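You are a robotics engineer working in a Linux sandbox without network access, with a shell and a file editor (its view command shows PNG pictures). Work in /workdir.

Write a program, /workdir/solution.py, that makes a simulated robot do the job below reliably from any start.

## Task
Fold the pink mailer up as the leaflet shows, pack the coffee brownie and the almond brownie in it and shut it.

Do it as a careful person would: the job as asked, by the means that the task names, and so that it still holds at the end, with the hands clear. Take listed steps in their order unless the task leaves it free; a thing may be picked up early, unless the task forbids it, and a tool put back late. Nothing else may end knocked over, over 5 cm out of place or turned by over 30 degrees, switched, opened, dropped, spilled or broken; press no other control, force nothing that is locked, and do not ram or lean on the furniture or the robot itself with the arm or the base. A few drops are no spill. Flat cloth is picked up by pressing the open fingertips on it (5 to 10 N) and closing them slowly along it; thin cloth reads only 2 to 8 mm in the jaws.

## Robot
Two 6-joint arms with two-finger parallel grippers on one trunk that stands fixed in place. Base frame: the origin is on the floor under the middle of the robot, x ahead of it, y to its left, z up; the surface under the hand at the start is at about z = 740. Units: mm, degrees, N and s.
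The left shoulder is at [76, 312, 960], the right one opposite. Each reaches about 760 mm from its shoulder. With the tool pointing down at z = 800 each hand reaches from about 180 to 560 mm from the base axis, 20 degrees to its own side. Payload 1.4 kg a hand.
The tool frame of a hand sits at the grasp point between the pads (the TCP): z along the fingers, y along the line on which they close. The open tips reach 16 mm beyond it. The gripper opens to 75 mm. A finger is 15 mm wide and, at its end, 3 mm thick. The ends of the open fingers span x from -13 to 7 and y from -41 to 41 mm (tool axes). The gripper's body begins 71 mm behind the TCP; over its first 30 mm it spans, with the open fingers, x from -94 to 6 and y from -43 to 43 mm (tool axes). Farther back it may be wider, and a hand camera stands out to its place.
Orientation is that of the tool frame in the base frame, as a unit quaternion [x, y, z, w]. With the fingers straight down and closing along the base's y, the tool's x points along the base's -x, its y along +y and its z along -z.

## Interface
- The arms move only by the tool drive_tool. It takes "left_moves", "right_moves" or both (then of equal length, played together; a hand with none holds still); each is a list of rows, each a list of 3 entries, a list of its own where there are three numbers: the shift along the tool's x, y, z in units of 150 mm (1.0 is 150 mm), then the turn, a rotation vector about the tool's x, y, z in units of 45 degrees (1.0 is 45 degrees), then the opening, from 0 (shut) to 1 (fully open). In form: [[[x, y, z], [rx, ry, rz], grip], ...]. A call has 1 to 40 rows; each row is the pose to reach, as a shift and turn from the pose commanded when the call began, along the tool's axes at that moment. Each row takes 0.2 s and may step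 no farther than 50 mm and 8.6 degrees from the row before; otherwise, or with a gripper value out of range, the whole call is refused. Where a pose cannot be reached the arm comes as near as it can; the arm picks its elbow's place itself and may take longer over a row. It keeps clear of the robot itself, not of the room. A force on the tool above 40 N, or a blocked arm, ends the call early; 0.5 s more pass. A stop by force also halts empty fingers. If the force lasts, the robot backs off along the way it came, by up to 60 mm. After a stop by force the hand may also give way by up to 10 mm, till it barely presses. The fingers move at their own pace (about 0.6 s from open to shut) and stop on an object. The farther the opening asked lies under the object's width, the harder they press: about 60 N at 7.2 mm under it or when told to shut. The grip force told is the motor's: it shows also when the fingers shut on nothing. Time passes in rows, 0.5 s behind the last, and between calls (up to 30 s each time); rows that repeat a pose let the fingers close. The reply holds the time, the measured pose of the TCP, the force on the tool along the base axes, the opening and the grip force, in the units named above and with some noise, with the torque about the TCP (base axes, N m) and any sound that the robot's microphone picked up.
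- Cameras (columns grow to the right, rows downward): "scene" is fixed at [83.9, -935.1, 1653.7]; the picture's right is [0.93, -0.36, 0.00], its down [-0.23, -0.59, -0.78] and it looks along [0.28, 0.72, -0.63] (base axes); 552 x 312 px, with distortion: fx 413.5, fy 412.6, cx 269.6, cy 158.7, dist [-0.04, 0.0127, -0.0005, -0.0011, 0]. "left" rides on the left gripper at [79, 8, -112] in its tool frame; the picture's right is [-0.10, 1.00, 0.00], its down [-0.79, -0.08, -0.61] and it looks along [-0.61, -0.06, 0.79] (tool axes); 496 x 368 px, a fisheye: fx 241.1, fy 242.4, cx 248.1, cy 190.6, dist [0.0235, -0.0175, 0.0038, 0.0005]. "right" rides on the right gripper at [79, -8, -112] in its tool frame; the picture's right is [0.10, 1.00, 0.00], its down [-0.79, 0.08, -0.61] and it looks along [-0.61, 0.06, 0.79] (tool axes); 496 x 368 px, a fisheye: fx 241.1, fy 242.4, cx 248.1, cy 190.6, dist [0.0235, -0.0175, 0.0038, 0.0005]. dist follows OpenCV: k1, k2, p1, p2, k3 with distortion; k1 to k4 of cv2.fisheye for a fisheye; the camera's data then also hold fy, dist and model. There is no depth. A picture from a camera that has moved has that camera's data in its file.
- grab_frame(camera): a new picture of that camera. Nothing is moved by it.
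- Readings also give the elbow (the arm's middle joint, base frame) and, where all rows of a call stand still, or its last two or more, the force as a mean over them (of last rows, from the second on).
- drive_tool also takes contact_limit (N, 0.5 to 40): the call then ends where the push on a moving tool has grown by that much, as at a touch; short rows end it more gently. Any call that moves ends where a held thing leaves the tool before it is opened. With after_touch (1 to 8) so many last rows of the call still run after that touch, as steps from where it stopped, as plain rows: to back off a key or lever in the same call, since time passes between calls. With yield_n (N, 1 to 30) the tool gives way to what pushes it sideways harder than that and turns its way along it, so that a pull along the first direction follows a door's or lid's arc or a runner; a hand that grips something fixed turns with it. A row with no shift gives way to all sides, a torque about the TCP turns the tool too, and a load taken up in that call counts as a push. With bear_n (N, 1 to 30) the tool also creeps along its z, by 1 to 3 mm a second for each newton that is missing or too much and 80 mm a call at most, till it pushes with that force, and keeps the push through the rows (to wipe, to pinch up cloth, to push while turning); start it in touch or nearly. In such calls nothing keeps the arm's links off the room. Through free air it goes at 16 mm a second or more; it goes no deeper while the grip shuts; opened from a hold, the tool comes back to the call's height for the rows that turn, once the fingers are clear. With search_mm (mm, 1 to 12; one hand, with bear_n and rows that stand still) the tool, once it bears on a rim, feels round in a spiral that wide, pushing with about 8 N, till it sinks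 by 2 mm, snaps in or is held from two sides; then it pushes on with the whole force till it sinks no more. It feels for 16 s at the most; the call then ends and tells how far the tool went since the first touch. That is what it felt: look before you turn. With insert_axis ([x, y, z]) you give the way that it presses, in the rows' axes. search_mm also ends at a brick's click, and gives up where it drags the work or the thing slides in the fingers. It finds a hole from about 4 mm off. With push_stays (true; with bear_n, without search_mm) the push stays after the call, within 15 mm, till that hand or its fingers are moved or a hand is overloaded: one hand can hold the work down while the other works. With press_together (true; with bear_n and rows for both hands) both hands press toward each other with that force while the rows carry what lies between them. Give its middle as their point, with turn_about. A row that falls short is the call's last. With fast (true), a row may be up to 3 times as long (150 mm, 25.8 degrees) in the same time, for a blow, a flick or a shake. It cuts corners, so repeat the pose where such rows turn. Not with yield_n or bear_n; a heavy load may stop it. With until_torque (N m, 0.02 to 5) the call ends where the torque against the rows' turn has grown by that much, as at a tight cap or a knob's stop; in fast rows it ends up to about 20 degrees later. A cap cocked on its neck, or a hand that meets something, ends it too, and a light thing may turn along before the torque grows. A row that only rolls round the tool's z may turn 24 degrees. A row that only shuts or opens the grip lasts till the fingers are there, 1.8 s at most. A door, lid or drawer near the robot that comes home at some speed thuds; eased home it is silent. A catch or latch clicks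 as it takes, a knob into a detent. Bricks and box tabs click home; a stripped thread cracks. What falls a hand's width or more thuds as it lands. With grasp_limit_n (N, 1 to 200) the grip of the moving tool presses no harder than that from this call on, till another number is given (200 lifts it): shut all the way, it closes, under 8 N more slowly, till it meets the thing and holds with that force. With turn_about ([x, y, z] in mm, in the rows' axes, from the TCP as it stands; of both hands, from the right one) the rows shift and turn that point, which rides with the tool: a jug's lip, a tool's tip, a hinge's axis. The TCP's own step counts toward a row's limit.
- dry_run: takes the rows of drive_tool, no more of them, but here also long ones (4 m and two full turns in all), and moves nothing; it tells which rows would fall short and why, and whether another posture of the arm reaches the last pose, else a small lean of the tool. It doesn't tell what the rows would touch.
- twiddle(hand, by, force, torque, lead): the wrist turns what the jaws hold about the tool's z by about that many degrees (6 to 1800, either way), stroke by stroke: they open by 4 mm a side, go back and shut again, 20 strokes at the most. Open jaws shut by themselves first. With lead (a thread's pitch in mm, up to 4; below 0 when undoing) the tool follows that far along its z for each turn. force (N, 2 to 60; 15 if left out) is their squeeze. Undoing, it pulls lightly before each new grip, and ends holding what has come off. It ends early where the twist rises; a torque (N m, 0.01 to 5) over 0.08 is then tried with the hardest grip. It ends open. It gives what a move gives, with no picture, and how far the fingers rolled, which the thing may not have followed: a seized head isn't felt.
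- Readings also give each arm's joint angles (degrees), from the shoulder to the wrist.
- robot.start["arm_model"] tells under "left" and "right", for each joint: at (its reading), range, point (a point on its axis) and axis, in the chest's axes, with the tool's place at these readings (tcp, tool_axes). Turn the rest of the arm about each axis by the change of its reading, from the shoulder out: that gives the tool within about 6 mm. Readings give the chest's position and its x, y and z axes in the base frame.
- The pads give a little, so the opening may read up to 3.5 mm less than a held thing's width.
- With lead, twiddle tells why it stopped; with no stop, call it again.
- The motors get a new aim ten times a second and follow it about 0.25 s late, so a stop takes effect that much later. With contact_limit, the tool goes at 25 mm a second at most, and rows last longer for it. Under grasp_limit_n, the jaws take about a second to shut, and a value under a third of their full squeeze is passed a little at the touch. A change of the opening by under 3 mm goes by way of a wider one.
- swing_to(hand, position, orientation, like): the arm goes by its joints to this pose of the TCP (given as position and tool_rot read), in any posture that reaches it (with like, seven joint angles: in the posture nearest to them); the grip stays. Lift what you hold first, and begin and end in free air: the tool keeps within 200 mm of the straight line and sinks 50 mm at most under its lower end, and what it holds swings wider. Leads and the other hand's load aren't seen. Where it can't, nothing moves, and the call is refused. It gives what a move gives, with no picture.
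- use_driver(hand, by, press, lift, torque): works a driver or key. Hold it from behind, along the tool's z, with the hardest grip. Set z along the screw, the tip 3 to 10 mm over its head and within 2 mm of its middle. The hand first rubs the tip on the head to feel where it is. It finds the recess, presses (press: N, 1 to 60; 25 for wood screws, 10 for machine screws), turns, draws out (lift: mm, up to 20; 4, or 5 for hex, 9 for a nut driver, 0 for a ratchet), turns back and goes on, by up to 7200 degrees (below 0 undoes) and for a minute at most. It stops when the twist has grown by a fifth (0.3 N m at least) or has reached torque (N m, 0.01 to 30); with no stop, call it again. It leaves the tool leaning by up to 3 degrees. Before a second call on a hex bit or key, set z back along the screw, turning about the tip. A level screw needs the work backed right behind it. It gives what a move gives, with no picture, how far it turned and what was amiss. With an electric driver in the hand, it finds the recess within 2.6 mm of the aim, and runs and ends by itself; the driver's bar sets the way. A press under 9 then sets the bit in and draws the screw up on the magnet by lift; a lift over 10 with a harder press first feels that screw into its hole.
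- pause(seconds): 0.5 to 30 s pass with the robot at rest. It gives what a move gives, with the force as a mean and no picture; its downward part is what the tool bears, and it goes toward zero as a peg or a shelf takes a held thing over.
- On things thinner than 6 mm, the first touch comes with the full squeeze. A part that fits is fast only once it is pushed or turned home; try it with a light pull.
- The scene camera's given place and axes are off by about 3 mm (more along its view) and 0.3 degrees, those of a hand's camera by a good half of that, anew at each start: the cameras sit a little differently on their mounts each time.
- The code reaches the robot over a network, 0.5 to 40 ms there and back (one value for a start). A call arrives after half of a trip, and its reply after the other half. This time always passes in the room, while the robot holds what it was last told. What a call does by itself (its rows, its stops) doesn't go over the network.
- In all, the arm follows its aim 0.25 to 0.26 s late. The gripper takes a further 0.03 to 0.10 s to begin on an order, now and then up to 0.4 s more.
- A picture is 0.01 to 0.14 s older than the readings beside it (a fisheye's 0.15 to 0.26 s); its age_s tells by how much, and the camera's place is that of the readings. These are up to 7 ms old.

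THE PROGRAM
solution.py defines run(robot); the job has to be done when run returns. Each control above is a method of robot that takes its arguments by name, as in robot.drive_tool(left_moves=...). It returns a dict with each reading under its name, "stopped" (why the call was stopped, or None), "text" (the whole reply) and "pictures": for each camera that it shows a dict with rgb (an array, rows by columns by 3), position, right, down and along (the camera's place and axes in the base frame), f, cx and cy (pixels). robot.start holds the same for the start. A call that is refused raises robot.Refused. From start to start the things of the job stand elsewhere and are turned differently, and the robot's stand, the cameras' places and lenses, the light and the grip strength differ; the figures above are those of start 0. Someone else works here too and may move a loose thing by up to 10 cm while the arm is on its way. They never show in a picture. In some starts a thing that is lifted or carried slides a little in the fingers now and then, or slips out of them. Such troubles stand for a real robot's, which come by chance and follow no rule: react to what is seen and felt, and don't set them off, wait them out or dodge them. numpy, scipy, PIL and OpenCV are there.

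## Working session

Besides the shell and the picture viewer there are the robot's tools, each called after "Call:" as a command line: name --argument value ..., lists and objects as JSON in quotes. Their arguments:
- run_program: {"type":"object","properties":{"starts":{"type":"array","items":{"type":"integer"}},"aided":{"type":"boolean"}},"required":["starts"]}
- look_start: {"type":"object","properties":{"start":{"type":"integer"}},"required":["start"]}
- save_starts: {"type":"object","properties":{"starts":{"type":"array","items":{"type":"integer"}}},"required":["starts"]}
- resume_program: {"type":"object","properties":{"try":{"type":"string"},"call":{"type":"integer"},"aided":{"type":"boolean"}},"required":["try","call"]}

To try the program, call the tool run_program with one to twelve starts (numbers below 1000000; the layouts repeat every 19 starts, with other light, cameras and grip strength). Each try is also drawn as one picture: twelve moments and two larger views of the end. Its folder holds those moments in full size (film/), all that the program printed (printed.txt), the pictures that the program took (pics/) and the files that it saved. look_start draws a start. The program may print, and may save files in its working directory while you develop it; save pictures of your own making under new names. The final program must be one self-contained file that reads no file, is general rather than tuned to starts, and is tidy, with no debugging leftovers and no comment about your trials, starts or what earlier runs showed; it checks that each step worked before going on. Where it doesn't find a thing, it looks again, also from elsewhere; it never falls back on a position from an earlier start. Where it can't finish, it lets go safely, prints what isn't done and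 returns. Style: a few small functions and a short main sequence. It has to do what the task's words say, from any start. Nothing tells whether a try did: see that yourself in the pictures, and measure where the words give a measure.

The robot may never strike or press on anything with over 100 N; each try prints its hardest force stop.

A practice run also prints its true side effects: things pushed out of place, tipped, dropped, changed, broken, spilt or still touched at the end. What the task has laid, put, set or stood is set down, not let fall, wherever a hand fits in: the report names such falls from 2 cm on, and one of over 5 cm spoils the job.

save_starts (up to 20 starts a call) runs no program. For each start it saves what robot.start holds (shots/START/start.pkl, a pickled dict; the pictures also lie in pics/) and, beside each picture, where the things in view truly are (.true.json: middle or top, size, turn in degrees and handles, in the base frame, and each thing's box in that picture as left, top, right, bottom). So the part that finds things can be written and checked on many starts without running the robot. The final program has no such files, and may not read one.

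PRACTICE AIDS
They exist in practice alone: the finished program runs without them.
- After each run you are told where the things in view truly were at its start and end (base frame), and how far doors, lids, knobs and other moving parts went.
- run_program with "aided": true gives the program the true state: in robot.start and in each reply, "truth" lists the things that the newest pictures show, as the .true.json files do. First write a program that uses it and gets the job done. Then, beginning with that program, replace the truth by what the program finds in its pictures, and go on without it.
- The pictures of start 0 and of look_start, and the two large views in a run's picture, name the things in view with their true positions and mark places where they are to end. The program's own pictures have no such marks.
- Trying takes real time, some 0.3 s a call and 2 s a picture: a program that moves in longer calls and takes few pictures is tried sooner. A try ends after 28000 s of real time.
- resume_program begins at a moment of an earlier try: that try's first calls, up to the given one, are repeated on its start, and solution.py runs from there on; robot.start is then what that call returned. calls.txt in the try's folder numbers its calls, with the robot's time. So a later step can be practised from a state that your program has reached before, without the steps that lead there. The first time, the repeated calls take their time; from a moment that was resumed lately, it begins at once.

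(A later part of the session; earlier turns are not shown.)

```bash
cd /workdir/dev; cat p5_see.py p6_moves.py p6z_look.py
```

```text
# ---------------------------------------------------------------- seeing

def stencil(outlines, yaw, step):
    """A kernel that averages a plan view over these outlines."""
    half = int(max(np.linalg.norm(outline, axis=1).max() for outline in outlines) / step) + 2
    kernel = np.zeros((2 * half + 1, 2 * half + 1), np.uint8)
    for outline in outlines:
        cv2.fillPoly(kernel, [np.int32(16 * (outline @ turn(Z * yaw)[:2, :2].T / step + half))], 1, cv2.LINE_8, 4)
    return np.float32(kernel / kernel.sum())


def best_match(rate, xs, ys, yaws):
    """The best of the marks that a function gives for each yaw to all places of a plan view, and its pose."""
    marks = np.array([rate(yaw) for yaw in yaws])
    k, j, i = np.unravel_index(marks.argmax(), marks.shape)
    return marks.max(), lying(xs[i], ys[j], yaws[k])


def find_blank(camera):
    """The flat blank's rough pose, or None."""
    xs, ys = np.arange(-100, 900, 8), np.arange(-700, 700, 8)
    plan, outlines = camera.plan(camera.card, xs, ys, TABLE + CARD), [points[:, :2] for points in BORDERS.values()]
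    mark, box = best_match(lambda yaw: cv2.filter2D(plan, -1, stencil(outlines, yaw, 8)), xs, ys, np.arange(0, 360, 4))
    return box if mark > 0.55 else None


def find_leaflet(camera, box):
    """The x at which the bare table ends beyond the flat blank."""
    xs, ys = np.arange(box[0, 3], 1000, 2), np.arange(-100, 101, 10)
    other = camera.plan(camera.pink - camera.yellow > 0.22, xs, ys, TABLE)
    blank_end = apply(box, OUTLINE)[:, 0].max()
    other[:, xs < blank_end] = 0
    other[:, -40:] = 1
    lasting = cv2.blur(other, (30, 1), anchor=(0, 0))
    return np.percentile(xs[((other > 0.5) & (lasting > 0.8)).argmax(1)], 30)


def rectangle(left, right, low, high):
    return np.array([(left, low), (right, low), (right, high), (left, high)])


WRAPPER = rectangle(-50, 50, -18, 18)
AROUND = [rectangle(-50, 50, 22, 30), rectangle(-50, 50, -30, -22), rectangle(55, 63, -18, 18), rectangle(-63, -55, -18, 18)]
LETTERS = [rectangle(-45, -25, -4, 4), rectangle(25, 45, -4, 4), rectangle(-25, 25, -16, 16)]


def dark_print(camera):
    """Thin dark strokes on a pale ground, away from the fingers; only a hand's camera is near enough for them."""
    strokes = cv2.morphologyEx(camera.light, cv2.MORPH_BLACKHAT, np.ones((9, 9)))
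    pale = (abs(camera.pink - 0.12) < 0.2) & (camera.yellow > -0.35) & (cv2.blur(camera.lit, (25, 25)) > 0.8)
    return np.clip(strokes - 0.05, 0, 0.3) * pale * camera.fisheye


def find_brownie(camera, name, near, reach, far):
    """A brownie's pose within reach of a place: where its wrapper stands out on all four sides. None if nowhere."""
    if name == "almond":
        colour, strokes = np.clip(-0.4 * camera.yellow - 0.7 * camera.pink, -0.1, 0.4), 0 * camera.light
    else:
        colour, strokes = 0.6 * camera.light - camera.yellow - 3 * np.maximum(abs(camera.pink - 0.08) - 0.14, 0), dark_print(camera)
    bare = (camera.lit > 0.9) & (camera.yellow > -0.2) & (abs(camera.pink) < 0.15)

    def search(near, reach, step, yaws):
        def mean(image, outline, yaw):
            return cv2.filter2D(image, -1, stencil([outline], yaw, step))

        def rate(yaw):
            sides = [mean(around, side, yaw) for side in AROUND]
            lettered = np.min([mean(ink, part, yaw) for part in LETTERS], 0)
            return mean(inside, WRAPPER, yaw) - 0.7 * np.max(sides, 0) - 0.3 * np.mean(sides, 0) + 3 * lettered - unlikely

        xs, ys = (np.arange(middle - reach - 70, middle + reach + 71, step) for middle in near[:2])
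        plan, ink, wood, card = (camera.plan(image, xs, ys, TABLE + 19) for image in (colour, strokes, bare, camera.card > 0.5))
        weighted, wood, card = (cv2.blur(image, (180 // step, 180 // step)) for image in (plan * wood, wood, card))
        around = np.maximum(plan, weighted / (wood + 1e-3) - 0.08)
        inside = cv2.morphologyEx(plan, cv2.MORPH_CLOSE, np.ones((10 // step | 1,) * 2))
        unlikely = 2 * np.maximum(0.5 - wood - card, 0) + (xs > far - 45) + (np.hypot(xs - near[0], ys[:, None] - near[1]) > reach)
        return best_match(rate, xs, ys, yaws)

    _, found = search(near, reach, 3, np.arange(0, 180, 10))
    mark, found = search(found[:, 3], 9, 1, heading(found[:, 0]) + np.arange(-9, 10, 1.5))
    note('mark', round(float(mark), 2))
    return found if mark > (0.15 if camera.fisheye else 0.09) else None


def shows_packed(camera, box, name):
    """Whether a wrapper of this brownie's colour is seen within the walls of the box."""
    us, vs = np.meshgrid(np.arange(-84, 85, 2), np.arange(-58, 59, 2))
    pink = sample(camera.pink, camera.project(apply(box, np.dstack([us, vs, 0 * us + 21]))))
    tint = cv2.medianBlur(np.float32(pink / max(np.percentile(pink, 75), 0.3)), 5)
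    patch = tint < -0.1 if name == "almond" else abs(tint - 0.28) < 0.36
    area = 4 * cv2.morphologyEx(np.uint8(patch), cv2.MORPH_OPEN, np.ones((5, 5))).sum()
    note(name, 'area', area)
    return area > 2200


def silhouette(camera, borders, contents):
    mask = np.zeros(camera.card.shape, np.uint8)
    pixels = np.int32(16 * camera.project(np.vstack(borders)))
    for part in np.split(pixels, np.cumsum([len(points) for points in borders[:-1]])):
        cv2.fillPoly(mask, [part], 1, cv2.LINE_8, 4)
    return cv2.fillConvexPoly(mask, cv2.convexHull(np.int32(camera.project(contents))), 0)


def climb(rate, x, moves, steps):
    """Goes uphill along these moves, in ever finer steps."""
    best = rate(x)
    for step in steps:
        before = None
        while best != before:
            before = best
            for move in [sign * step * move for move in moves for sign in (1, -1)]:
                while (mark := rate(x + move)) > best:
                    best, x = mark, x + move
    return x


def fit_mailer(cameras, box, angles, unsure=(), locked=()):
    """The mailer's pose and angles whose silhouettes cover the most pink; the share of pink in them, and its area.

    Angles that are neither flat nor locked are refined; those that are unsure are tried over their whole range.
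    """
    names = [name for name in PANELS if (angles[name] or name in unsure) and name not in locked]
    first = np.array([*box[:2, 3], heading(box[:, 0]), *[angles[name] for name in names]], float)
    moves = dict(zip(["x", "y", "yaw", *names], np.diag([1, 1, 0.5] + [1.5] * len(names))))
    if "back" in moves and "lid" in moves:
        moves["slant"] = moves["back"] - moves["lid"]

    def masks(x):
        borders = shape(lying(*x[:3]), {**angles, **dict(zip(names, x[3:]))})
        return [silhouette(camera, borders, apply(lying(*x[:3]), CONTENTS * ("front" in locked))) for camera in cameras]

    def rate(x):
        covered = sum(cv2.mean(camera.card, mask)[0] * cv2.countNonZero(mask) for camera, mask in zip(cameras, masks(x)))
        return covered - 3 * np.abs(x - first)[3:].sum() - 1000 * np.maximum(-8 - x[3:], 0).sum()

    x = first
    for _ in range(2):
        x = climb(rate, x, list(moves.values())[:3], (16, 4))
        for name in [name for name in names if name in unsure]:
            x = max([x] + [x + moves[name] / 1.5 * (angle - x[3 + names.index(name)]) for angle in range(0, 121, 6)], key=rate)
    x = climb(rate, x, moves.values(), (4, 2, 1, 0.5))
    inside = np.concatenate([camera.card[mask > 0] for camera, mask in zip(cameras, masks(x))])
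    return lying(*x[:3]), {**angles, **dict(zip(names, x[3:]))}, inside.sum() / max(abs(inside).sum(), 2000), inside.sum()


def find_edges(camera, points, outward, reach):
    """Where the pink ends, near these points of the camera's frame: pixels, and which were found."""
    px = camera.pixels(points)
    normal = camera.pixels(points + outward) - px
    normal /= np.linalg.norm(normal, axis=1)[:, None] + 1e-9
    d = np.arange(-reach - 3, reach + 3.01, 0.5)
    line = px[:, None] + d[None, :, None] * normal[:, None]
    pink, lit = sample(camera.pink, line), sample(camera.lit, line)
    fall = (pink[:, 4:-8] - pink[:, 8:-4]) * (np.minimum(lit[:, :-12], lit[:, 12:]) > 0.5)
    k, i = fall[:, 1:-1].argmax(1) + 1, np.arange(len(px))
    a, b, c = fall[i, k - 1], fall[i, k], fall[i, k + 1]
    shift = d[6:-6][k] + 0.25 * np.clip((a - c) / (a - 2 * b + c - 1e-9), -2, 2)
    return px + shift[:, None] * normal, b > 0.12


def fit_blank(camera, seen):
    """The flat blank's pose in the camera's frame and its covariance; None where too few edges agree."""
    def covered(x):
        spots = apply(nudge(x) @ seen, OUTLINE - 8 * OUTWARD)
        return sample(camera.card, camera.pixels(spots)[:, None]).sum() - 0.1 * (x[3:] ** 2).sum()

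    seen = nudge(climb(covered, np.zeros(6), np.diag([3, 3, 0, 1, 1, 1]), (4, 2, 1))) @ seen
    along = np.cross(Z, OUTWARD)
    for reach in (20, 14, 8, 4, 3):
        points = apply(seen, OUTLINE)
        tangent = camera.pixels(points + along @ seen[:3, :3].T) - camera.pixels(points)
        target, found = find_edges(camera, points, OUTWARD @ seen[:3, :3].T, reach)
        normal = (tangent[:, ::-1] * [1, -1] / (np.linalg.norm(tangent, axis=1)[:, None] + 1e-9))[found]
        for _ in range(5):
            miss, J = slopes(lambda x: ((camera.pixels(apply(nudge(x) @ seen, OUTLINE[found])) - target[found]) * normal).sum(1), np.zeros(6))
            weight = 1 / (1 + (miss / (0.3 + reach / 8)) ** 2)
            firm = (J.T * weight) @ J + np.diag([1, 1, 1, 10, 10, 10]) * (0.3 if reach > 10 else 1e-3)
            seen = nudge(-np.linalg.solve(firm, (J.T * weight) @ miss)) @ seen
    note(f'{(abs(miss) < 0.8).sum()}/{found.sum()}')
    if (abs(miss) < 0.8).sum() < max(200, 0.7 * found.sum()):
        return None
    return seen, 8 * np.linalg.inv(firm) + np.diag([0.4, 0.4, 0.4, 0.1, 0.1, 0.1]) ** 2


# ---------------------------------------------------------------- moves

PAD, CORNER, TOE, SLOPE, CHISEL, HEEL = np.array([(-2.0, 0, 16), (4, 0, 16), (-8, 0, 16), (-41, 0, -26), (4, 20, 16), (6, 0, -71)])
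ENDS = {"front": -1, "back": 1}


def leaning(p, lean, towards=0, roll=0):
    """A fingertip's pose: the hand leans towards a heading, and so does its camera unless the hand is rolled."""
    return pose(p, turn(Z * towards) @ turn(Y * lean) @ turn(Z * roll) @ np.diag([1.0, -1, -1]))


def hold(hands, arm, p, lean, towards, gap=45, force=17, level=1.5):
    """Presses the card down under both fingertips; the push stays."""
    down = leaning((*p, level), lean, towards)
    above = pose(-down[:3, 2] * 40 + Z * 70) @ down
    hands.place(hands.path(arm, CORNER).jaws(gap).swing(above).to(pose(Z * 25) @ down).to(pose(Z * 8) @ down, pace=9))
    hands.play(hands.path(arm, CORNER).to(down, pace=1.5).to(push=-Z * force).wait(1))


def onward(hands, arm):
    """A path for the same point of the tool as the last one."""
    return hands.path(arm, arm.point * [1, arm.side, 1])


def lift_off(hands, arm, up=90):
    return onward(hands, arm).to(push=[0, 0, 0]).by(Z * up)


def withdraw(hands, first=None):
    """Lets go, and draws the hands that are low back along their fingers and up. One may go first, and opens wide if it grips."""
    for arm in sorted(hands.both, key=lambda arm: arm is not first):
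        path = Path(arm).jaws(arm.gap + (60 if arm is first and arm.gap > 5 else 14), 3).to(push=[0, 0, 0])
        if arm.place[2, 3] < TABLE + 215:
            with suppress(Bumped):
                hands.play(path.by(-path.T[:3, 2] * 60, pace=15).by(Z * 50))


class Span:
    """A pinch that lifts a flat flap: one fingertip stands in its crease, the other takes its edge, and the hand rolls."""

    def __init__(self, hands, arm, crease, inward, camera, width, lean=0):
        self.hands, self.arm, self.inward, self.width = hands, arm, inward, width
        self.start = spot((*crease, 0), lean * np.array([cos(camera), sin(camera)]), camera)
        self.x = 4 if lean else -2

    def path(self, gap):
        return self.hands.path(self.arm, [self.x, np.sign(self.start[:3, 1] @ self.inward) * gap / 2, 16])

    def at(self, roll, inside, up):
        return pose(self.start[:3, 3] + self.inward * inside + Z * up, turn(np.cross(Z, self.inward) * roll) @ self.start[:3, :3])

    def lift(self, top):
        hands, width, inside = self.hands, self.width, (72 - self.width) / 2 - 1.5
        hands.place(self.path(72).jaws(72).swing(self.at(-2, inside, 76)).to(self.at(-2, inside, 6)))
        hands.play(self.path(72).to(self.at(-2, inside, 1), pace=1.2).to(push=-Z * 9).wait(1))
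        hands.play(self.path(72).jaws(width + 1, 3).to(push=-Z * 18).jaws(width - 6, 4), grasp_limit_n=20)
        report(hands, 'squeezed')
        hands.play(self.path(width).to(self.at(top, -1.5, 1), push=-Z * 11 / sin(top), pace=6).wait(1))
        report(hands, f'roll {top}', self.arm.name)

    def drop(self, roll, gap=72):
        hands = self.hands
        hands.play(self.path(self.width).to(self.at(roll, -1.5, 1), pace=6).wait(1))
        hands.play(self.path(gap).jaws(gap, 3))
        path = self.path(gap).to(push=[0, 0, 0])
        hands.play(path.by(-path.T[:3, 2] * 45, pace=12).by(Z * 40))
        report(hands, 'opened', self.arm.name)


# ---------------------------------------------------------------- looking and sliding

SURVEY = leaning([150, -15, 215], 33)
SHUT_JAWS = np.array([(4, 0, 21), (4, 42, -60), (4, -42, -60)])
GRIPPER = np.array([(x, y * half, z) for x, half, z in ((0, 12, 20), (10, 48, -70), (-98, 48, -55), (0, 45, -230), (-98, 45, -230)) for y in (-1, 1)])
VIEWS = [SURVEY, spot([60, 0, 150]), spot([150, 20, 110], (27, 0), -25), leaning([190, 30, 110], 50, 0, -90),
         spot([40, -50, 110], (0, -31)), spot([-30, 60, 100], (17, -11), -105), spot([90, 100, 110], (6, -6), 10),
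         leaning([150, 0, 130], 35, 0, 170), spot([120, -30, 100], (-11, 6), -63)]


def over_mailer(hands, low=(340, -50), high=(435, 50)):
    """A frame at the mailer, square to the robot and within easy reach."""
    return pose([*np.clip(hands.box[:2, 3], low, high), 0]) @ ROBOT


def park(hands, *arms):
    hands.play(*[Path(arm).swing(leaning([340, 360, 220], 15)).jaws(0, 2) for arm in arms])


def stand_aside(hands, *arms):
    hands.play(*[Path(arm).swing(spot([510, -10, 240], camera=160)).jaws(0, 2) for arm in arms])


def see_table(hands):
    """Finds the flat blank, the leaflet and the brownies."""
    stand_aside(hands, *hands.both)
    for arm in (None, None, *hands.both):
        if arm:
            park(hands, arm)
        camera = hands.look(arm)
        box = find_blank(camera)
        if box is not None:
            hands.box = fit_mailer([camera], box, hands.angles)[0]
            hands.far = find_leaflet(camera, hands.box)
            hands.brownies = {name: find_brownie(camera, name, [450, 0], 620, hands.far) for name in ("almond", "coffee")}
            return
    raise NotDone("the mailer was not found")


def calibrate(hands):
    """Learns the errors of both arms' readings from how their cameras see the flat blank."""
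    see_table(hands)
    for _ in range(3):
        box = hands.box
        for arm in hands.both:
            arm.sights, arm.error = [], arm.error * 0
            frame = over_mailer(hands, (340, -30 - 40 * arm.side), (400, 30 - 40 * arm.side))
            for view in [view for view in VIEWS if Path(arm, frame).room(view) > 2]:
                hands.play(Path(arm, frame).swing(view).wait(1))
                camera = hands.look(arm)
                fit = fit_blank(camera, inv(camera.pose) @ box)
                if fit:
                    arm.calibrate(box @ inv(fit[0]), fit[1])
            hands.play(Path(arm, frame).swing(SURVEY))
            stand_aside(hands, arm)
        see_table(hands)
        moved = apart(box, hands.box)
        if np.linalg.norm(moved * [1, 1, 0, 0, 0, 3]) < 5 and min(len(arm.sights) for arm in hands.both) >= 3:
            return
    raise NotDone("the hands' cameras did not get a steady view of the blank")


def survey(hands, arms):
    """Pictures of the mailer from these arms, with the hands blanked out."""
    with suppress(Bumped):
        hands.play(*[Path(arm, over_mailer(hands)).swing(SURVEY).jaws(0, 3) for arm in arms])
    cameras = [hands.look(arm) for arm in arms]
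    for arm, camera in zip(arms, cameras):
        for points in [apply(arm.place, SHUT_JAWS)] + [apply(other.place, GRIPPER) for other in hands.both if other not in arms]:
            cv2.fillConvexPoly(camera.card, cv2.convexHull(np.int32(camera.project(points))), 0)
    return cameras


def locate(hands, expected=None):
    """Looks at the mailer from both sides and measures its pose and its angles, above all those that should have changed."""
    angles, unsure = {**hands.angles, **(expected or {})}, [name for name, angle in (expected or {}).items() if angle > 0]
    for least in (0.93, 0.9, 0.85):
        frame, cameras = over_mailer(hands), survey(hands, hands.both)
        found = [fit_mailer(cameras, hands.box, angles, unsure, hands.locked)]
        if found[0][2] < least:
            bent = [name for name in LARGE if angles[name] > 10]
            found += [fit_mailer(cameras, hands.box @ pose([u, v, 0], turn(Z * yaw)), angles, bent, hands.locked)
                      for u, v in ((0, 0), (70, 0), (-35, 60), (-35, -60)) for yaw in (-40, 0, 40)]
        hands.box, hands.angles, fit, _ = max(found, key=lambda result: result[3])
        if fit > least and np.linalg.norm(apart(frame, over_mailer(hands))[:2]) < 60:
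            return
        angles, unsure = hands.angles, [name for name in LARGE if fit < least]
    raise NotDone("the mailer was lost from sight")


def glance(hands, arm):
    """Measures the mailer's pose anew with one hand's camera, and by the side wall that is in the other hand's jaws."""
    box, _, fit, _ = fit_mailer(survey(hands, [arm]), hands.box, hands.angles, locked=hands.locked)
    box = box if fit > 0.9 else hands.box
    held = apply(inv(box) @ hands.other(arm).place, TIP)
    hands.box = box @ pose(X * (held[0] + 95.3 * arm.side))


def reaching(arm, p):
    """A fingertip on a point of the base frame: the hand leans outward, away from the trunk, and far off towards its shoulder."""
    home = (arm.base[:2, 3] - p[:2])[::-1] * [-arm.side, 1]
    far = np.interp(np.linalg.norm(home), (420, 710), (0, 1))
    lean = unit(home) * 52 * far + [18 * (1 - far), np.clip((300 - p[0]) / 4, 0, 20)]
    return spot(apply(inv(ROBOT), p) * [arm.side, 1, 1], lean, 0)


def slide(hands, trails, force=5):
    """Presses a fingertip on the first point of each arm's trail and draws what is under it along, pulling harder while it lags."""
    def ends(step):
        return [step(Path(arm), reaching(arm, trail[0])) for arm, trail in trails.items()]

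    hands.place(*ends(lambda path, T: path.jaws(0).swing(pose([20, 0, 90]) @ T).to(pose(Z * 25) @ T).to(pose(Z * 8) @ T, pace=9)), within=3)
    hands.play(*ends(lambda path, T: path.to(T, pace=1.5).to(push=-Z * force).wait(1)))
    count, more = len(next(iter(trails.values()))), dict.fromkeys(trails, 0)
    for first in range(1, count + 20, 4):
        paths = [Path(arm) for arm in trails]
        for path in paths:
            for i in np.unique(np.minimum(range(first, first + 4), count - 1)):
                before, T = (reaching(path.arm, p) for p in trails[path.arm][i - 1:i + 1])
                step = (T - before)[:3, 3]
                path.to(T, push=more[path.arm] + force * (0.5 * step / (np.linalg.norm(step) + 0.2) - Z))
        hands.play(*[path.wait(1) for path in paths])
        for path in paths:
            more[path.arm] += 0.8 * (path.arm.felt() - path.arm.push) @ path.frame[:3, :3] * [1, 1, 0]
        report(hands, f'slid {first}/{count}')
        if first + 4 >= count and max(np.linalg.norm((path.T - path.local(path.arm.place))[:2, 3]) for path in paths) < 3:
            break
    paths = [Path(arm) for arm in trails]
    hands.play(*[path.to(path.local(path.arm.place), push=-Z * force).to(push=[0, 0, 0]).by([20, 0, 90]) for path in paths])


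def far_end(hands, box):
    """The least x of the leaning leaflet's foot that leaves room for the mailer at this pose."""
    return (np.vstack(shape(box, hands.angles)) - Z * TABLE).dot([1, 0, -0.5]).max()


def at_station(hands, slack):
    off = apart(hands.box, lying(hands.station[0], 0, hands.station[1]))
    return (abs(off[[0, 1, 5]]) < slack * np.array([10, 20, 4.5])).all()


def bring(hands):
    """Slides and turns the mailer to its station straight ahead, stroke by stroke and clear of the leaflet."""
    x, yaw = hands.station
    for slack in [1.4] + [1] * 8:
        if at_station(hands, slack):
            return
        miss = wrap(yaw - heading(hands.box[:, 0]))
        stroke = miss / np.ceil(abs(miss) / 62 + 1e-6)
        goal = lying(x if stroke == miss else max(x, hands.box[0, 3] - 20), 0, heading(hands.box[:, 0]) + stroke)
        count = int((np.linalg.norm(apart(hands.box, goal)[:2]) + 2 * abs(stroke)) / 9) + 3
        poses = [between(hands.box, goal, share) for share in np.linspace(0, 1, count)]
        limit = max(hands.far - 8, far_end(hands, hands.box))
        poses = [pose(-X * max(0, far_end(hands, T) - limit)) @ T for T in poses]
        across = hands.box[:3, :3].T @ turn(Z * -stroke / 2) @ Y * (128 if hands.angles["back"] > 30 else 112)
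        try:
            slide(hands, {arm: [apply(T, Z * CARD - across * arm.side) for T in poses] for arm in hands.both})
            hands.box = poses[-1]
        except Bumped:
            withdraw(hands)
        locate(hands)
    raise NotDone("the mailer could not be slid into place")
```

```bash
cd /workdir/dev; cat p7_fold.py p8_pack.py
```

```text
# ---------------------------------------------------------------- folding

def spring(angle, rest, stiffness):
    """The torque that a crease takes at this angle when it last came to rest at that one."""
    return stiffness * np.clip(angle - rest, 0, 0.44 * angle + 6)


def table(x, *rows):
    """Interpolates rows of numbers by their first column."""
    first, *others = np.transpose(rows)
    return [np.interp(x, first, column) for column in others]


def loosen_side(hands, arm):
    span = Span(hands, arm, (INNER, -14), -X, -90, 62, 15)
    span.lift(45)
    span.drop(22)


def loosen_back(hands, arm):
    span = Span(hands, arm, (118, 63), -Y, 0, 58)
    span.lift(58)
    span.drop(22, 64)


def loosen_front(hands, arm):
    span = Span(hands, arm, (60, -END), Y, 0, 60, 22)
    span.lift(41)
    span.drop(22)


def push_back(hands, arm, top, holder):
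    """Sweeps the back wall up to this angle from the side."""
    def at(angle):
        r, u, lean = table(angle, (4, 80, 100, 60), (8, 75, 90, 62), (20, 68, 86, 70), (32, 60, 82, 75), (60, 50, 78, 76),
                           (100, 52, 74, 72), (120, 54, 72, 60), (140, 54, 70, 52))
        return leaning([u, END + r * cos(angle), r * sin(angle)], lean, -5, -90)

    def add(path, angle, rest, more=0):
        force = more + (spring(angle, rest, 4.4) + 30 * cos(angle) * (angle > rest)) / 55
        path.to(at(angle), push=(Z * cos(angle) - Y * sin(angle)) * force, pace=8)

    rest = hands.angles["back"]
    first = max(4, rest - 16)
    entry = pose(X * 90) @ at(first)
    hands.place(hands.path(arm, CORNER).jaws(0).swing(pose([20, 0, 70]) @ entry).to(entry, pace=15))
    hold(hands, hands.other(arm), *holder)
    path = hands.path(arm, CORNER).to(at(first), pace=12)
    for angle in np.linspace(first, top, 12):
        add(path, angle, rest + 5)
    add(path, top, rest + 5, 5 * (top > 120))
    hands.play(path.wait(3))
    report(hands, 'back top', 'scene')
    path, rest = hands.path(arm, CORNER), 0.56 * top - 3
    for angle in np.linspace(top, rest - 18, 7):
        add(path, angle, rest)
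    hands.play(path.to(push=[0, 0, 0]).by(X * 110, pace=15).by([20, 0, 70]))
    hands.play(lift_off(hands, hands.other(arm), 60))
    report(hands, 'back free', 'scene')


def start_back(hands, arm):
    push_back(hands, arm, 88, ((15, -28), 25, -5, 52))


def finish_back(hands, arm):
    push_back(hands, arm, 140, ((52, -98), 45, -12, 42, 15))


def at_front(angle):
    """The pose of the near fingertip on the outside of the front wall."""
    r, tilt, lean = table(angle, (0, 59, 22, 12), (16, 54, 25, 12), (30, 52, 27, 12), (50, 50, 26, 17), (70, 48, 18, 22),
                          (90, 48, 10, 27), (115, 49, 8, 32), (140, 50, 8, 32))
    return spot([68, -END - r * cos(angle), r * sin(angle)], (lean, -tilt), 0)


def push_front(hands, arm):
    """Gets the near finger's pad under the front wall's edge and sweeps the wall up."""
    def add(path, angle, rest, more=0):
        path.to(at_front(angle), push=(Z * cos(angle) + Y * sin(angle)) * (more + spring(angle, rest, 4.4) / 55), pace=8)

    tip, first = CHISEL, max(4, hands.angles["front"] - 22)
    entry = pose(-Y * 16) @ at_front(first)
    hands.place(hands.path(arm, tip).jaws(40).swing(pose([0, 30, 100]) @ entry).to(pose(Z * 40) @ entry).to(pose(Z * 16) @ entry, pace=12), within=3)
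    hands.place(hands.path(arm, tip).to(entry, pace=4))
    hold(hands, hands.other(arm), (12, 28), 40, 0, 24)
    path = hands.path(arm, tip)
    for angle in np.linspace(first, 140, 12):
        add(path, angle, hands.angles["front"], *table(angle, (4, 0), (16, 1.3), (45, 1.8), (70, 0.6), (90, 0)))
    add(path, 140, hands.angles["front"], 5)
    hands.play(path.wait(3))
    report(hands, 'front top', 'scene')
    path, short = hands.path(arm, tip), np.linalg.norm(arm.lag) > 22
    for angle in np.linspace(140, 66, 6):
        add(path, angle, 76)
    hands.play(path.by(Z * 40, pace=15).by([60, 0, 50]))
    hands.play(lift_off(hands, hands.other(arm), 80))
    report(hands, 'front free', 'scene')
    if short:
        raise Bumped("the front wall did not go all the way")


def fold_ear(hands, arm, wall):
    """Bends the ear of the front or back wall well past square."""
    end, ear, upright = ENDS[wall], (wall + " ear", 1), hands.angles[wall] > 86
    reach, high, rest = (37, 38, 75) if upright else (44, 20, 0)
    keys = ([(0, -35, 42), (60, -5, 42), (160, 0, 42)] if wall == "front" else
            [(30, -10, 54), (90, -42, 52), (160, -68, 46)] if upright else [(30, -3, 42), (90, -40, 42), (160, -68, 42)])

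    def add(path, angle, rest):
        panel = folded(ear, {wall: hands.angles[wall], ear: angle})
        yaw, lean = table(angle, *keys)
        return path.to(leaning(np.maximum(apply(panel, [EAR + reach, end * (END + high), -5]), [0, -200, 8]), lean, yaw, -90),
                       push=panel[:3, 2] * spring(angle, rest, 1.44) / (reach + 2), pace=10)

    sweep = np.linspace(0.7 * rest - 32, 160, 10)
    first = add(hands.path(arm), sweep[0], rest).T
    hands.place(hands.path(arm).jaws(0).swing(pose([70, 0, 60]) @ first).to(pose([45, 0, 10]) @ first), within=3)
    path = hands.path(arm).to(first, pace=12)
    for angle in sweep:
        add(path, angle, rest)
    hands.play(path.wait(2))
    report(hands, wall + ' ear top', 'scene')
    if np.linalg.norm(arm.lag) > 25:
        raise Bumped("the fingertip missed the ear")
    path = hands.path(arm)
    for angle in range(140, 59, -20):
        add(path, angle, 82)
    hands.play(path.by([60, 0, 30], pace=20))
    report(hands, wall + ' ear free', 'scene')


def fold_ears(hands, arm):
    hold(hands, hands.other(arm), (140, -12), 15, 0, 55)
    fold_ear(hands, arm, "back")
    fold_ear(hands, arm, "front")
    hands.play(lift_off(hands, hands.other(arm), 90))


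def sideways(p, lean, pitch=20):
    """A pose with the jaws closing across a side wall, pitched away from the lid."""
    return pose(p, turn(Y * lean) @ turn(X * pitch) @ leaning(p, 0, -90)[:3, :3])


def square_walls(hands, arm):
    """Stands the front and back walls upright by bearing on their ears; the other hand keeps them so."""
    def path(wall):
        return hands.path(arms[wall], SLOPE + Y * (31 if wall == "back" else 10))

    def at(wall, share):
        ear, first = (wall + " ear", 1), hands.angles[wall]
        panel = folded(ear, {wall: first + share * (94 - first), ear: np.clip(hands.angles[ear[0], arms[wall].side], 70, 98)})
        return leaning(apply(panel, [EAR + 30, ENDS[wall] * 121.4, 0]), 42, 0, 180)

    holder = hands.other(arm)
    arms = {"front": arm, "back": holder}
    hands.place(*[path(wall).jaws(62 * (wall == "back")).swing(pose([50, -20, 60]) @ at(wall, 0)).to(pose(Z * 20) @ at(wall, 0), pace=15)
                  for wall in arms], within=2.5)
    hands.play(*[path(wall).to(at(wall, 0), pace=4).to(push=-Z * 6).wait(1) for wall in arms])
    report(hands, 'landed', 'scene')
    paths = {"front": path("front"), "back": path("back").wait(3)}
    for wall in arms:
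        for share in np.linspace(0, 1, 8)[1:]:
            paths[wall].to(at(wall, share), push=[0, -1.5 * ENDS[wall], -6 - 5 * share], pace=7)
    hands.play(*[path.wait(2) for path in paths.values()])
    report(hands, 'squared', 'scene')
    hands.play(hands.path(holder, SLOPE).to(push=-Z * 20).wait(2))
    hands.play(lift_off(hands, arm, 30).by([70, 0, 20]), hands.path(holder, SLOPE).wait(4).jaws(48, 3))
    report(hands, 'pressed', 'scene')


def lean_lid(hands, arm):
    """Tips the lid back as far as it stays by itself, so that a rising side clears the wing."""
    def at(angle):
        return leaning(apply(folded("lid", {"back": 90, "lid": angle}), [55, LID - 25, 2]), 50, -60, -90)

    path = hands.path(arm).jaws(0).swing(pose([110, -30, -20]) @ at(16)).to(at(16))
    hands.play(path.to(at(0), pace=10).to(at(-17), push=Y * 0.8, pace=7).wait(2))
    report(hands, 'lid leant', 'scene')
    hands.play(hands.path(arm).to(at(4), push=[0, 0, 0], pace=12).by([130, -20, 0]))


ROLL = ((7, 18, 24, 0, 62, 20, 0.4, -0.8), (20, 27, 24, 0, 68, 22, 0.7, -1), (35, 43, 27, 14, 75, 27, 0.9, -0.6),
        (48, 55, 31, 56, 76, 32, 0.9, 0), (66, 76, 30, 56, 72, 37, 1.6, 0.4), (76, 90, 30, 50, 58, 46, 2, 1),
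        (84, 104, 30, 45, 44, 50, 2.4, 1.6), (89, 120, 30, 39, 31, 50, 2.6, 2.4), (90, 136, 32, 32, 22, 49, 2.6, 2.5),
        (90, 152, 36, 24, 14, 48, 2.4, 2.5), (90, 168, 40, 17, 6, 48, 2, 2.5))


def roll_side(hands, arm):
    """Scoops a side up by its inner wall and pinches it over the ears. False if it caught on the way up.

    The other hand holds lightly at first, so that the ears can ride up on the outer wall.
    """
    def add(path, outer, bend, reach, gap, lean, pitch, inward, down):
        angles = {("outer", 1): outer, ("rim", 1): bend / 2, ("inner", 1): bend / 2}
        touch = apply(folded(("inner", 1), angles), [INNER + reach, 24, -2])
        return path.jaws(gap).to(sideways(touch, lean, pitch) @ pose(-Y * gap / 2), push=[-inward, 0, -down], pace=16)

    def follow(path, keys):
        return reduce(lambda path, key: add(path, *key), keys, path)

    hands.place(hands.path(arm, PAD).jaws(0).swing(sideways([270, 24, 80], 60)).to(sideways([255, 24, 30], 60)), within=3)
    hands.place(hands.path(arm, PAD).to(sideways([245, 24, 6], 60), pace=6))
    path, holder = follow(hands.path(arm, PAD).to(sideways([216, 24, 6], 60), pace=10), ROLL[:5]), onward(hands, hands.other(arm))
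    firm = holder.push
    holder.to(push=-Z * 9).wait(len(path.rows) - len(holder.rows) - 2).to(push=firm)
    hands.play(add(path, *ROLL[5]).wait(1), holder, grasp_limit_n=35)
    report(hands, 'half rolled', 'scene')
    if (arm.felt() @ path.frame[:3, :3])[0] < -7:
        hands.play(follow(hands.path(arm, PAD), ROLL[4::-1]).to(push=[0, 0, 0]).by(X * 70, pace=15).by(Z * 60))
        report(hands, 'backed off', 'scene')
        return False
    hands.play(follow(hands.path(arm, PAD), ROLL[6:]).wait(1))
    report(hands, 'rolled', 'scene')
    return True


def on_rim(lean=0):
    """The pose of the gripper's heel on the rim of a side that stands between its jaws."""
    return sideways([95.5, -42, 66], lean, 48)


def press_rim(hands, arm, gap, force, lean=0):
    """The jaws hold a side together while the gripper's body bears on its rim."""
    path = hands.path(arm, HEEL).to(on_rim(lean), push=-Z * min(force, 14), pace=8)
    hands.play(path.jaws(gap, 2).to(push=-Z * force).wait(3))
    report(hands, f'rim {gap} {force} {lean}', 'scene')


def take_side(hands, arm, force):
    """Holds the box by a side that is home."""
    above = pose(Z * 70) @ on_rim()
    hands.place(hands.path(arm, HEEL).jaws(36).swing(pose([10, 0, 40]) @ above).to(above), within=2.5)
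    hands.play(hands.path(arm, HEEL).by(-Z * 64, pace=10).by(-Z * 6, pace=3).jaws(12, 3), grasp_limit_n=35)
    press_rim(hands, arm, 8, force)


def lock_side(hands, arm, holder):
    """Presses a rolled side home, with the jaws firm and light by turns, till its tabs are heard to click."""
    with suppress(Bumped):
        hands.play(hands.path(arm, HEEL).jaws(16).to(on_rim(), push=-Z * 10, pace=8).wait(3))
    with suppress(Bumped):
        press_rim(hands, arm, 7, 14)
    if "click" not in hands.heard and (arm.lag[2] < -22 or arm.lag[2] > -1 and arm.gap < 8.5):
        raise Bumped("the side is not between the jaws")
    if holder:
        with suppress(Bumped):
            press_rim(hands, arm, 10.2, 25, -2)
        hands.play(hands.path(holder, SLOPE).to(push=[0, 0, 0], rows=10).by(Z * 14, pace=3).by([50, 0, 50]))
    for lean, force in ((-3, 27), (-6, 28), (-3, 29), (-6, 30), (0, 28), (-4, 29.5), (-9, 30)) * 3:
        with suppress(Bumped):
            press_rim(hands, arm, 7, 14, lean)
            if "click" in hands.heard:
                return
            press_rim(hands, arm, 10.2, force, lean)
    raise Bumped("the side's tabs did not click")


def let_go(hands, *arms):
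    hands.play(*[hands.path(arm, HEEL).jaws(34, 3).to(push=[0, 0, 0]).by([0, -20, 90], pace=20) for arm in arms])
    report(hands, 'free', 'scene')


def carry_back(hands):
    """Takes a box that has strayed by a side that is home, and moves it to its station."""
    for slack in (1.6, 1.6, 2):
        if at_station(hands, slack):
            return
        arm = max((arm for arm in hands.both if ("outer", arm.side) in hands.locked), key=lambda arm: hands.path(arm, HEEL).room(on_rim()))
        try:
            take_side(hands, arm, 3)
            hands.box = lying(hands.station[0], 0, hands.station[1])
            hands.play(hands.path(arm, HEEL).to(on_rim(), pace=5).wait(2))
            report(hands, 'carried', 'scene')
            let_go(hands, arm)
        except Bumped:
            withdraw(hands)
        locate(hands)


# ---------------------------------------------------------------- the brownies

LEAN = 12


def viewing(arm, p):
    """A pose from which the hand's camera looks down on a point of the table."""
    target = apply(inv(ROBOT), [p[0], p[1], TABLE]) * [arm.side, 1, 1]
    out = target - [300, 60, 0]
    eye = target + unit(out) * (np.clip(np.linalg.norm(out) - 110, 170, 320) - np.linalg.norm(out)) + Z * 340
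    R = turn(np.cross(Z, unit(out)) * 13) @ facing(target - eye, -out)
    return pose(eye - R @ [80, 0, -134], R)


def look_at(hands, place):
    arm = hands.nearest(place)
    if hands.other(arm).place[1, 3] * arm.side < 280:
        park(hands, hands.other(arm))
    with suppress(Bumped):
        hands.play(Path(arm).swing(viewing(arm, place)).jaws(0, 3))
    return hands.look(arm)


def find(hands, name):
    """Looks for a brownie where it was last seen, then all over the table."""
    last, side = hands.brownies[name], -1 if name == "almond" else 1
    places = [] if last is None else [last[:2, 3]]
    for place in places + [(x, y * side) for y in (350, 20, -350) for x in (480, 300, 620)]:
        hands.brownies[name] = find_brownie(look_at(hands, place), name, place, 260, hands.far)
        if hands.brownies[name] is not None:
            return hands.brownies[name]
    raise NotDone(f"the {name} brownie was not found")


def grasps(arm, brownie, leans):
    """The best way to take a brownie across its width with one of these leans: its frame and the lean. None if out of reach."""
    def mark(frame, lean):
        path = Path(arm, frame, PAD)
        tools = [path.frame @ T @ path.tool for T in (leaning([0, 0, 9], lean), above(lean))]
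        trunk = min(max(x - 210, z - 905) for T in tools for x, _, z in apply(T, [(80, 0, -118), (-80, 0, -85), (-44, 0, -170)]))
        return min(*map(arm.room, tools), trunk, 12) - abs(lean) / 8

    best = max(((brownie @ pose(R=turn(Z * flip)), lean) for flip in (0, 180) for lean in leans), key=lambda way: mark(*way))
    return best if mark(*best) > -abs(best[1]) / 8 else None


def above(lean):
    return leaning([0, 0, 34], lean) @ pose(-Z * 55)


def pick(hands, arm, name, leans):
    """Takes a brownie, after a last look from close above, and lifts it a little. Gives the hand's lean, or None."""
    for _ in range(3):
        brownie = hands.brownies[name]
        way = grasps(arm, brownie, leans)
        if way is None:
            return None
        hands.place(Path(arm, way[0], PAD).jaws(75).swing(above(way[1])).wait(1), within=3)
        found = find_brownie(hands.look(arm), name, brownie[:, 3], 130, hands.far)
        if found is None:
            return None
        hands.brownies[name] = found
        if np.linalg.norm(apart(brownie, found)[:2]) < 15 and abs(found[:, 0] @ brownie[:, 0]) > cos(12):
            break
    else:
        return None
    frame, lean = found @ pose(R=turn(Z * 180 * (found[:, 0] @ way[0][:, 0] < 0))), way[1]
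    hands.place(Path(arm, frame, PAD).to(leaning([0, 0, 30], lean), pace=15), within=2.5)
    hands.play(Path(arm, frame, PAD).to(leaning([0, 0, 9], lean), pace=5).wait(1).jaws(0, 9), grasp_limit_n=20)
    report(hands, 'gripped')
    hands.play(Path(arm, frame, PAD).by(Z * 16, pace=8, push=Z * 1.2).wait(1))
    report(hands, 'lifted', 'scene')
    if 34 < arm.gap < 46:
        return lean
    withdraw(hands)
    return None


def set_down(hands, arm, frame, down):
    hands.play(Path(arm, frame, PAD).to(down, push=-Z * 2, pace=4).wait(2))
    report(hands, 'down', 'scene')
    hands.play(Path(arm, frame, PAD).jaws(46, 4).to(push=[0, 0, 0]).to(down @ pose(-Z * 25), pace=8).to(down @ pose(-Z * 95), pace=18))


def rake(hands, arm, name):
    """Hooks a fingertip behind a brownie that is too far off to be taken, and draws it towards the shoulder."""
    brownie = hands.brownies[name]
    away = unit((brownie - arm.base)[:3, 3] * [1, 1, 0])
    behind = brownie[:3, 3] + away * (16 + 1 / (abs(away @ brownie[:3, :2]) / [52, 20]).max()) + Z * 7
    slide(hands, {arm: behind - np.arange(0, 140, 9)[:, None] * away}, 3)
    hands.brownies[name] = pose(-away * 120) @ brownie


def clear_away(hands, name, leans=(0, 15, -15, 30, -30, 45)):
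    """Sees to it that a brownie lies out of the way of the folding, and within easy reach."""
    for _ in range(6):
        brownie = find(hands, name)
        arm = hands.nearest(brownie[:, 3] - hands.box[:, 3])
        clear = max(400, 25 - (apply(hands.box, OUTLINE)[:, 1] * arm.side).min())
        if (apply(brownie, np.pad(WRAPPER, ((0, 0), (0, 1))))[:, 1] * -arm.side).min() > clear and grasps(arm, brownie, [LEAN]):
            return
        others = [T[:2, 3] for key, T in hands.brownies.items() if key != name and T is not None]
        goal = next(p for p in (np.array([x, -arm.side * (clear + 45)]) for x in (385, 520, 250)) if all(np.linalg.norm(p - q) > 120 for q in others))
        try:
            if grasps(arm, brownie, leans) is None:
                rake(hands, arm, name)
            elif (lean := pick(hands, arm, name, leans)) is not None:
                down = leaning([abs(goal[1]), goal[0], 8], lean, -90)
                hands.place(Path(arm, ROBOT, PAD).swing(pose(Z * 17) @ down), within=4)
                set_down(hands, arm, ROBOT, down)
                hands.brownies[name] = lying(*goal, 0)
        except Bumped:
            withdraw(hands)
    raise NotDone(f"the {name} brownie could not be moved out of the way")


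def pack(hands, name, v, tilt):
    """Lays a brownie lengthwise in the box, so far behind its middle; the hand tilts away from the wall."""
    down = hinge([0, v, 14], X * -tilt) @ leaning([0, v, 14], LEAN)
    for _ in range(5):
        brownie = find(hands, name)
        arm = hands.nearest(brownie[:, 3] - hands.box[:, 3])
        try:
            if grasps(arm, brownie, [LEAN]) is None:
                clear_away(hands, name)
            elif pick(hands, arm, name, [LEAN]) is not None:
                hands.play(hands.path(arm, PAD).swing(pose([230, -20 - v, 14]) @ down).to(pose([175, -20 - v, 80]) @ down, pace=22))
                hands.place(hands.path(arm, PAD).to(pose([17, -9, 80]) @ down, pace=25), within=2.5)
                hands.play(hands.path(arm, PAD).to(pose([5, -8, 22]) @ down, pace=12).to(pose([2, -4, 8]) @ down, pace=5))
                set_down(hands, arm, hands.box, down)
        except Bumped:
            withdraw(hands)
        locate(hands)
        if shows_packed(look_at(hands, hands.box[:2, 3]), hands.box, name):
            return
    raise NotDone(f"the {name} brownie is not in the box")
```

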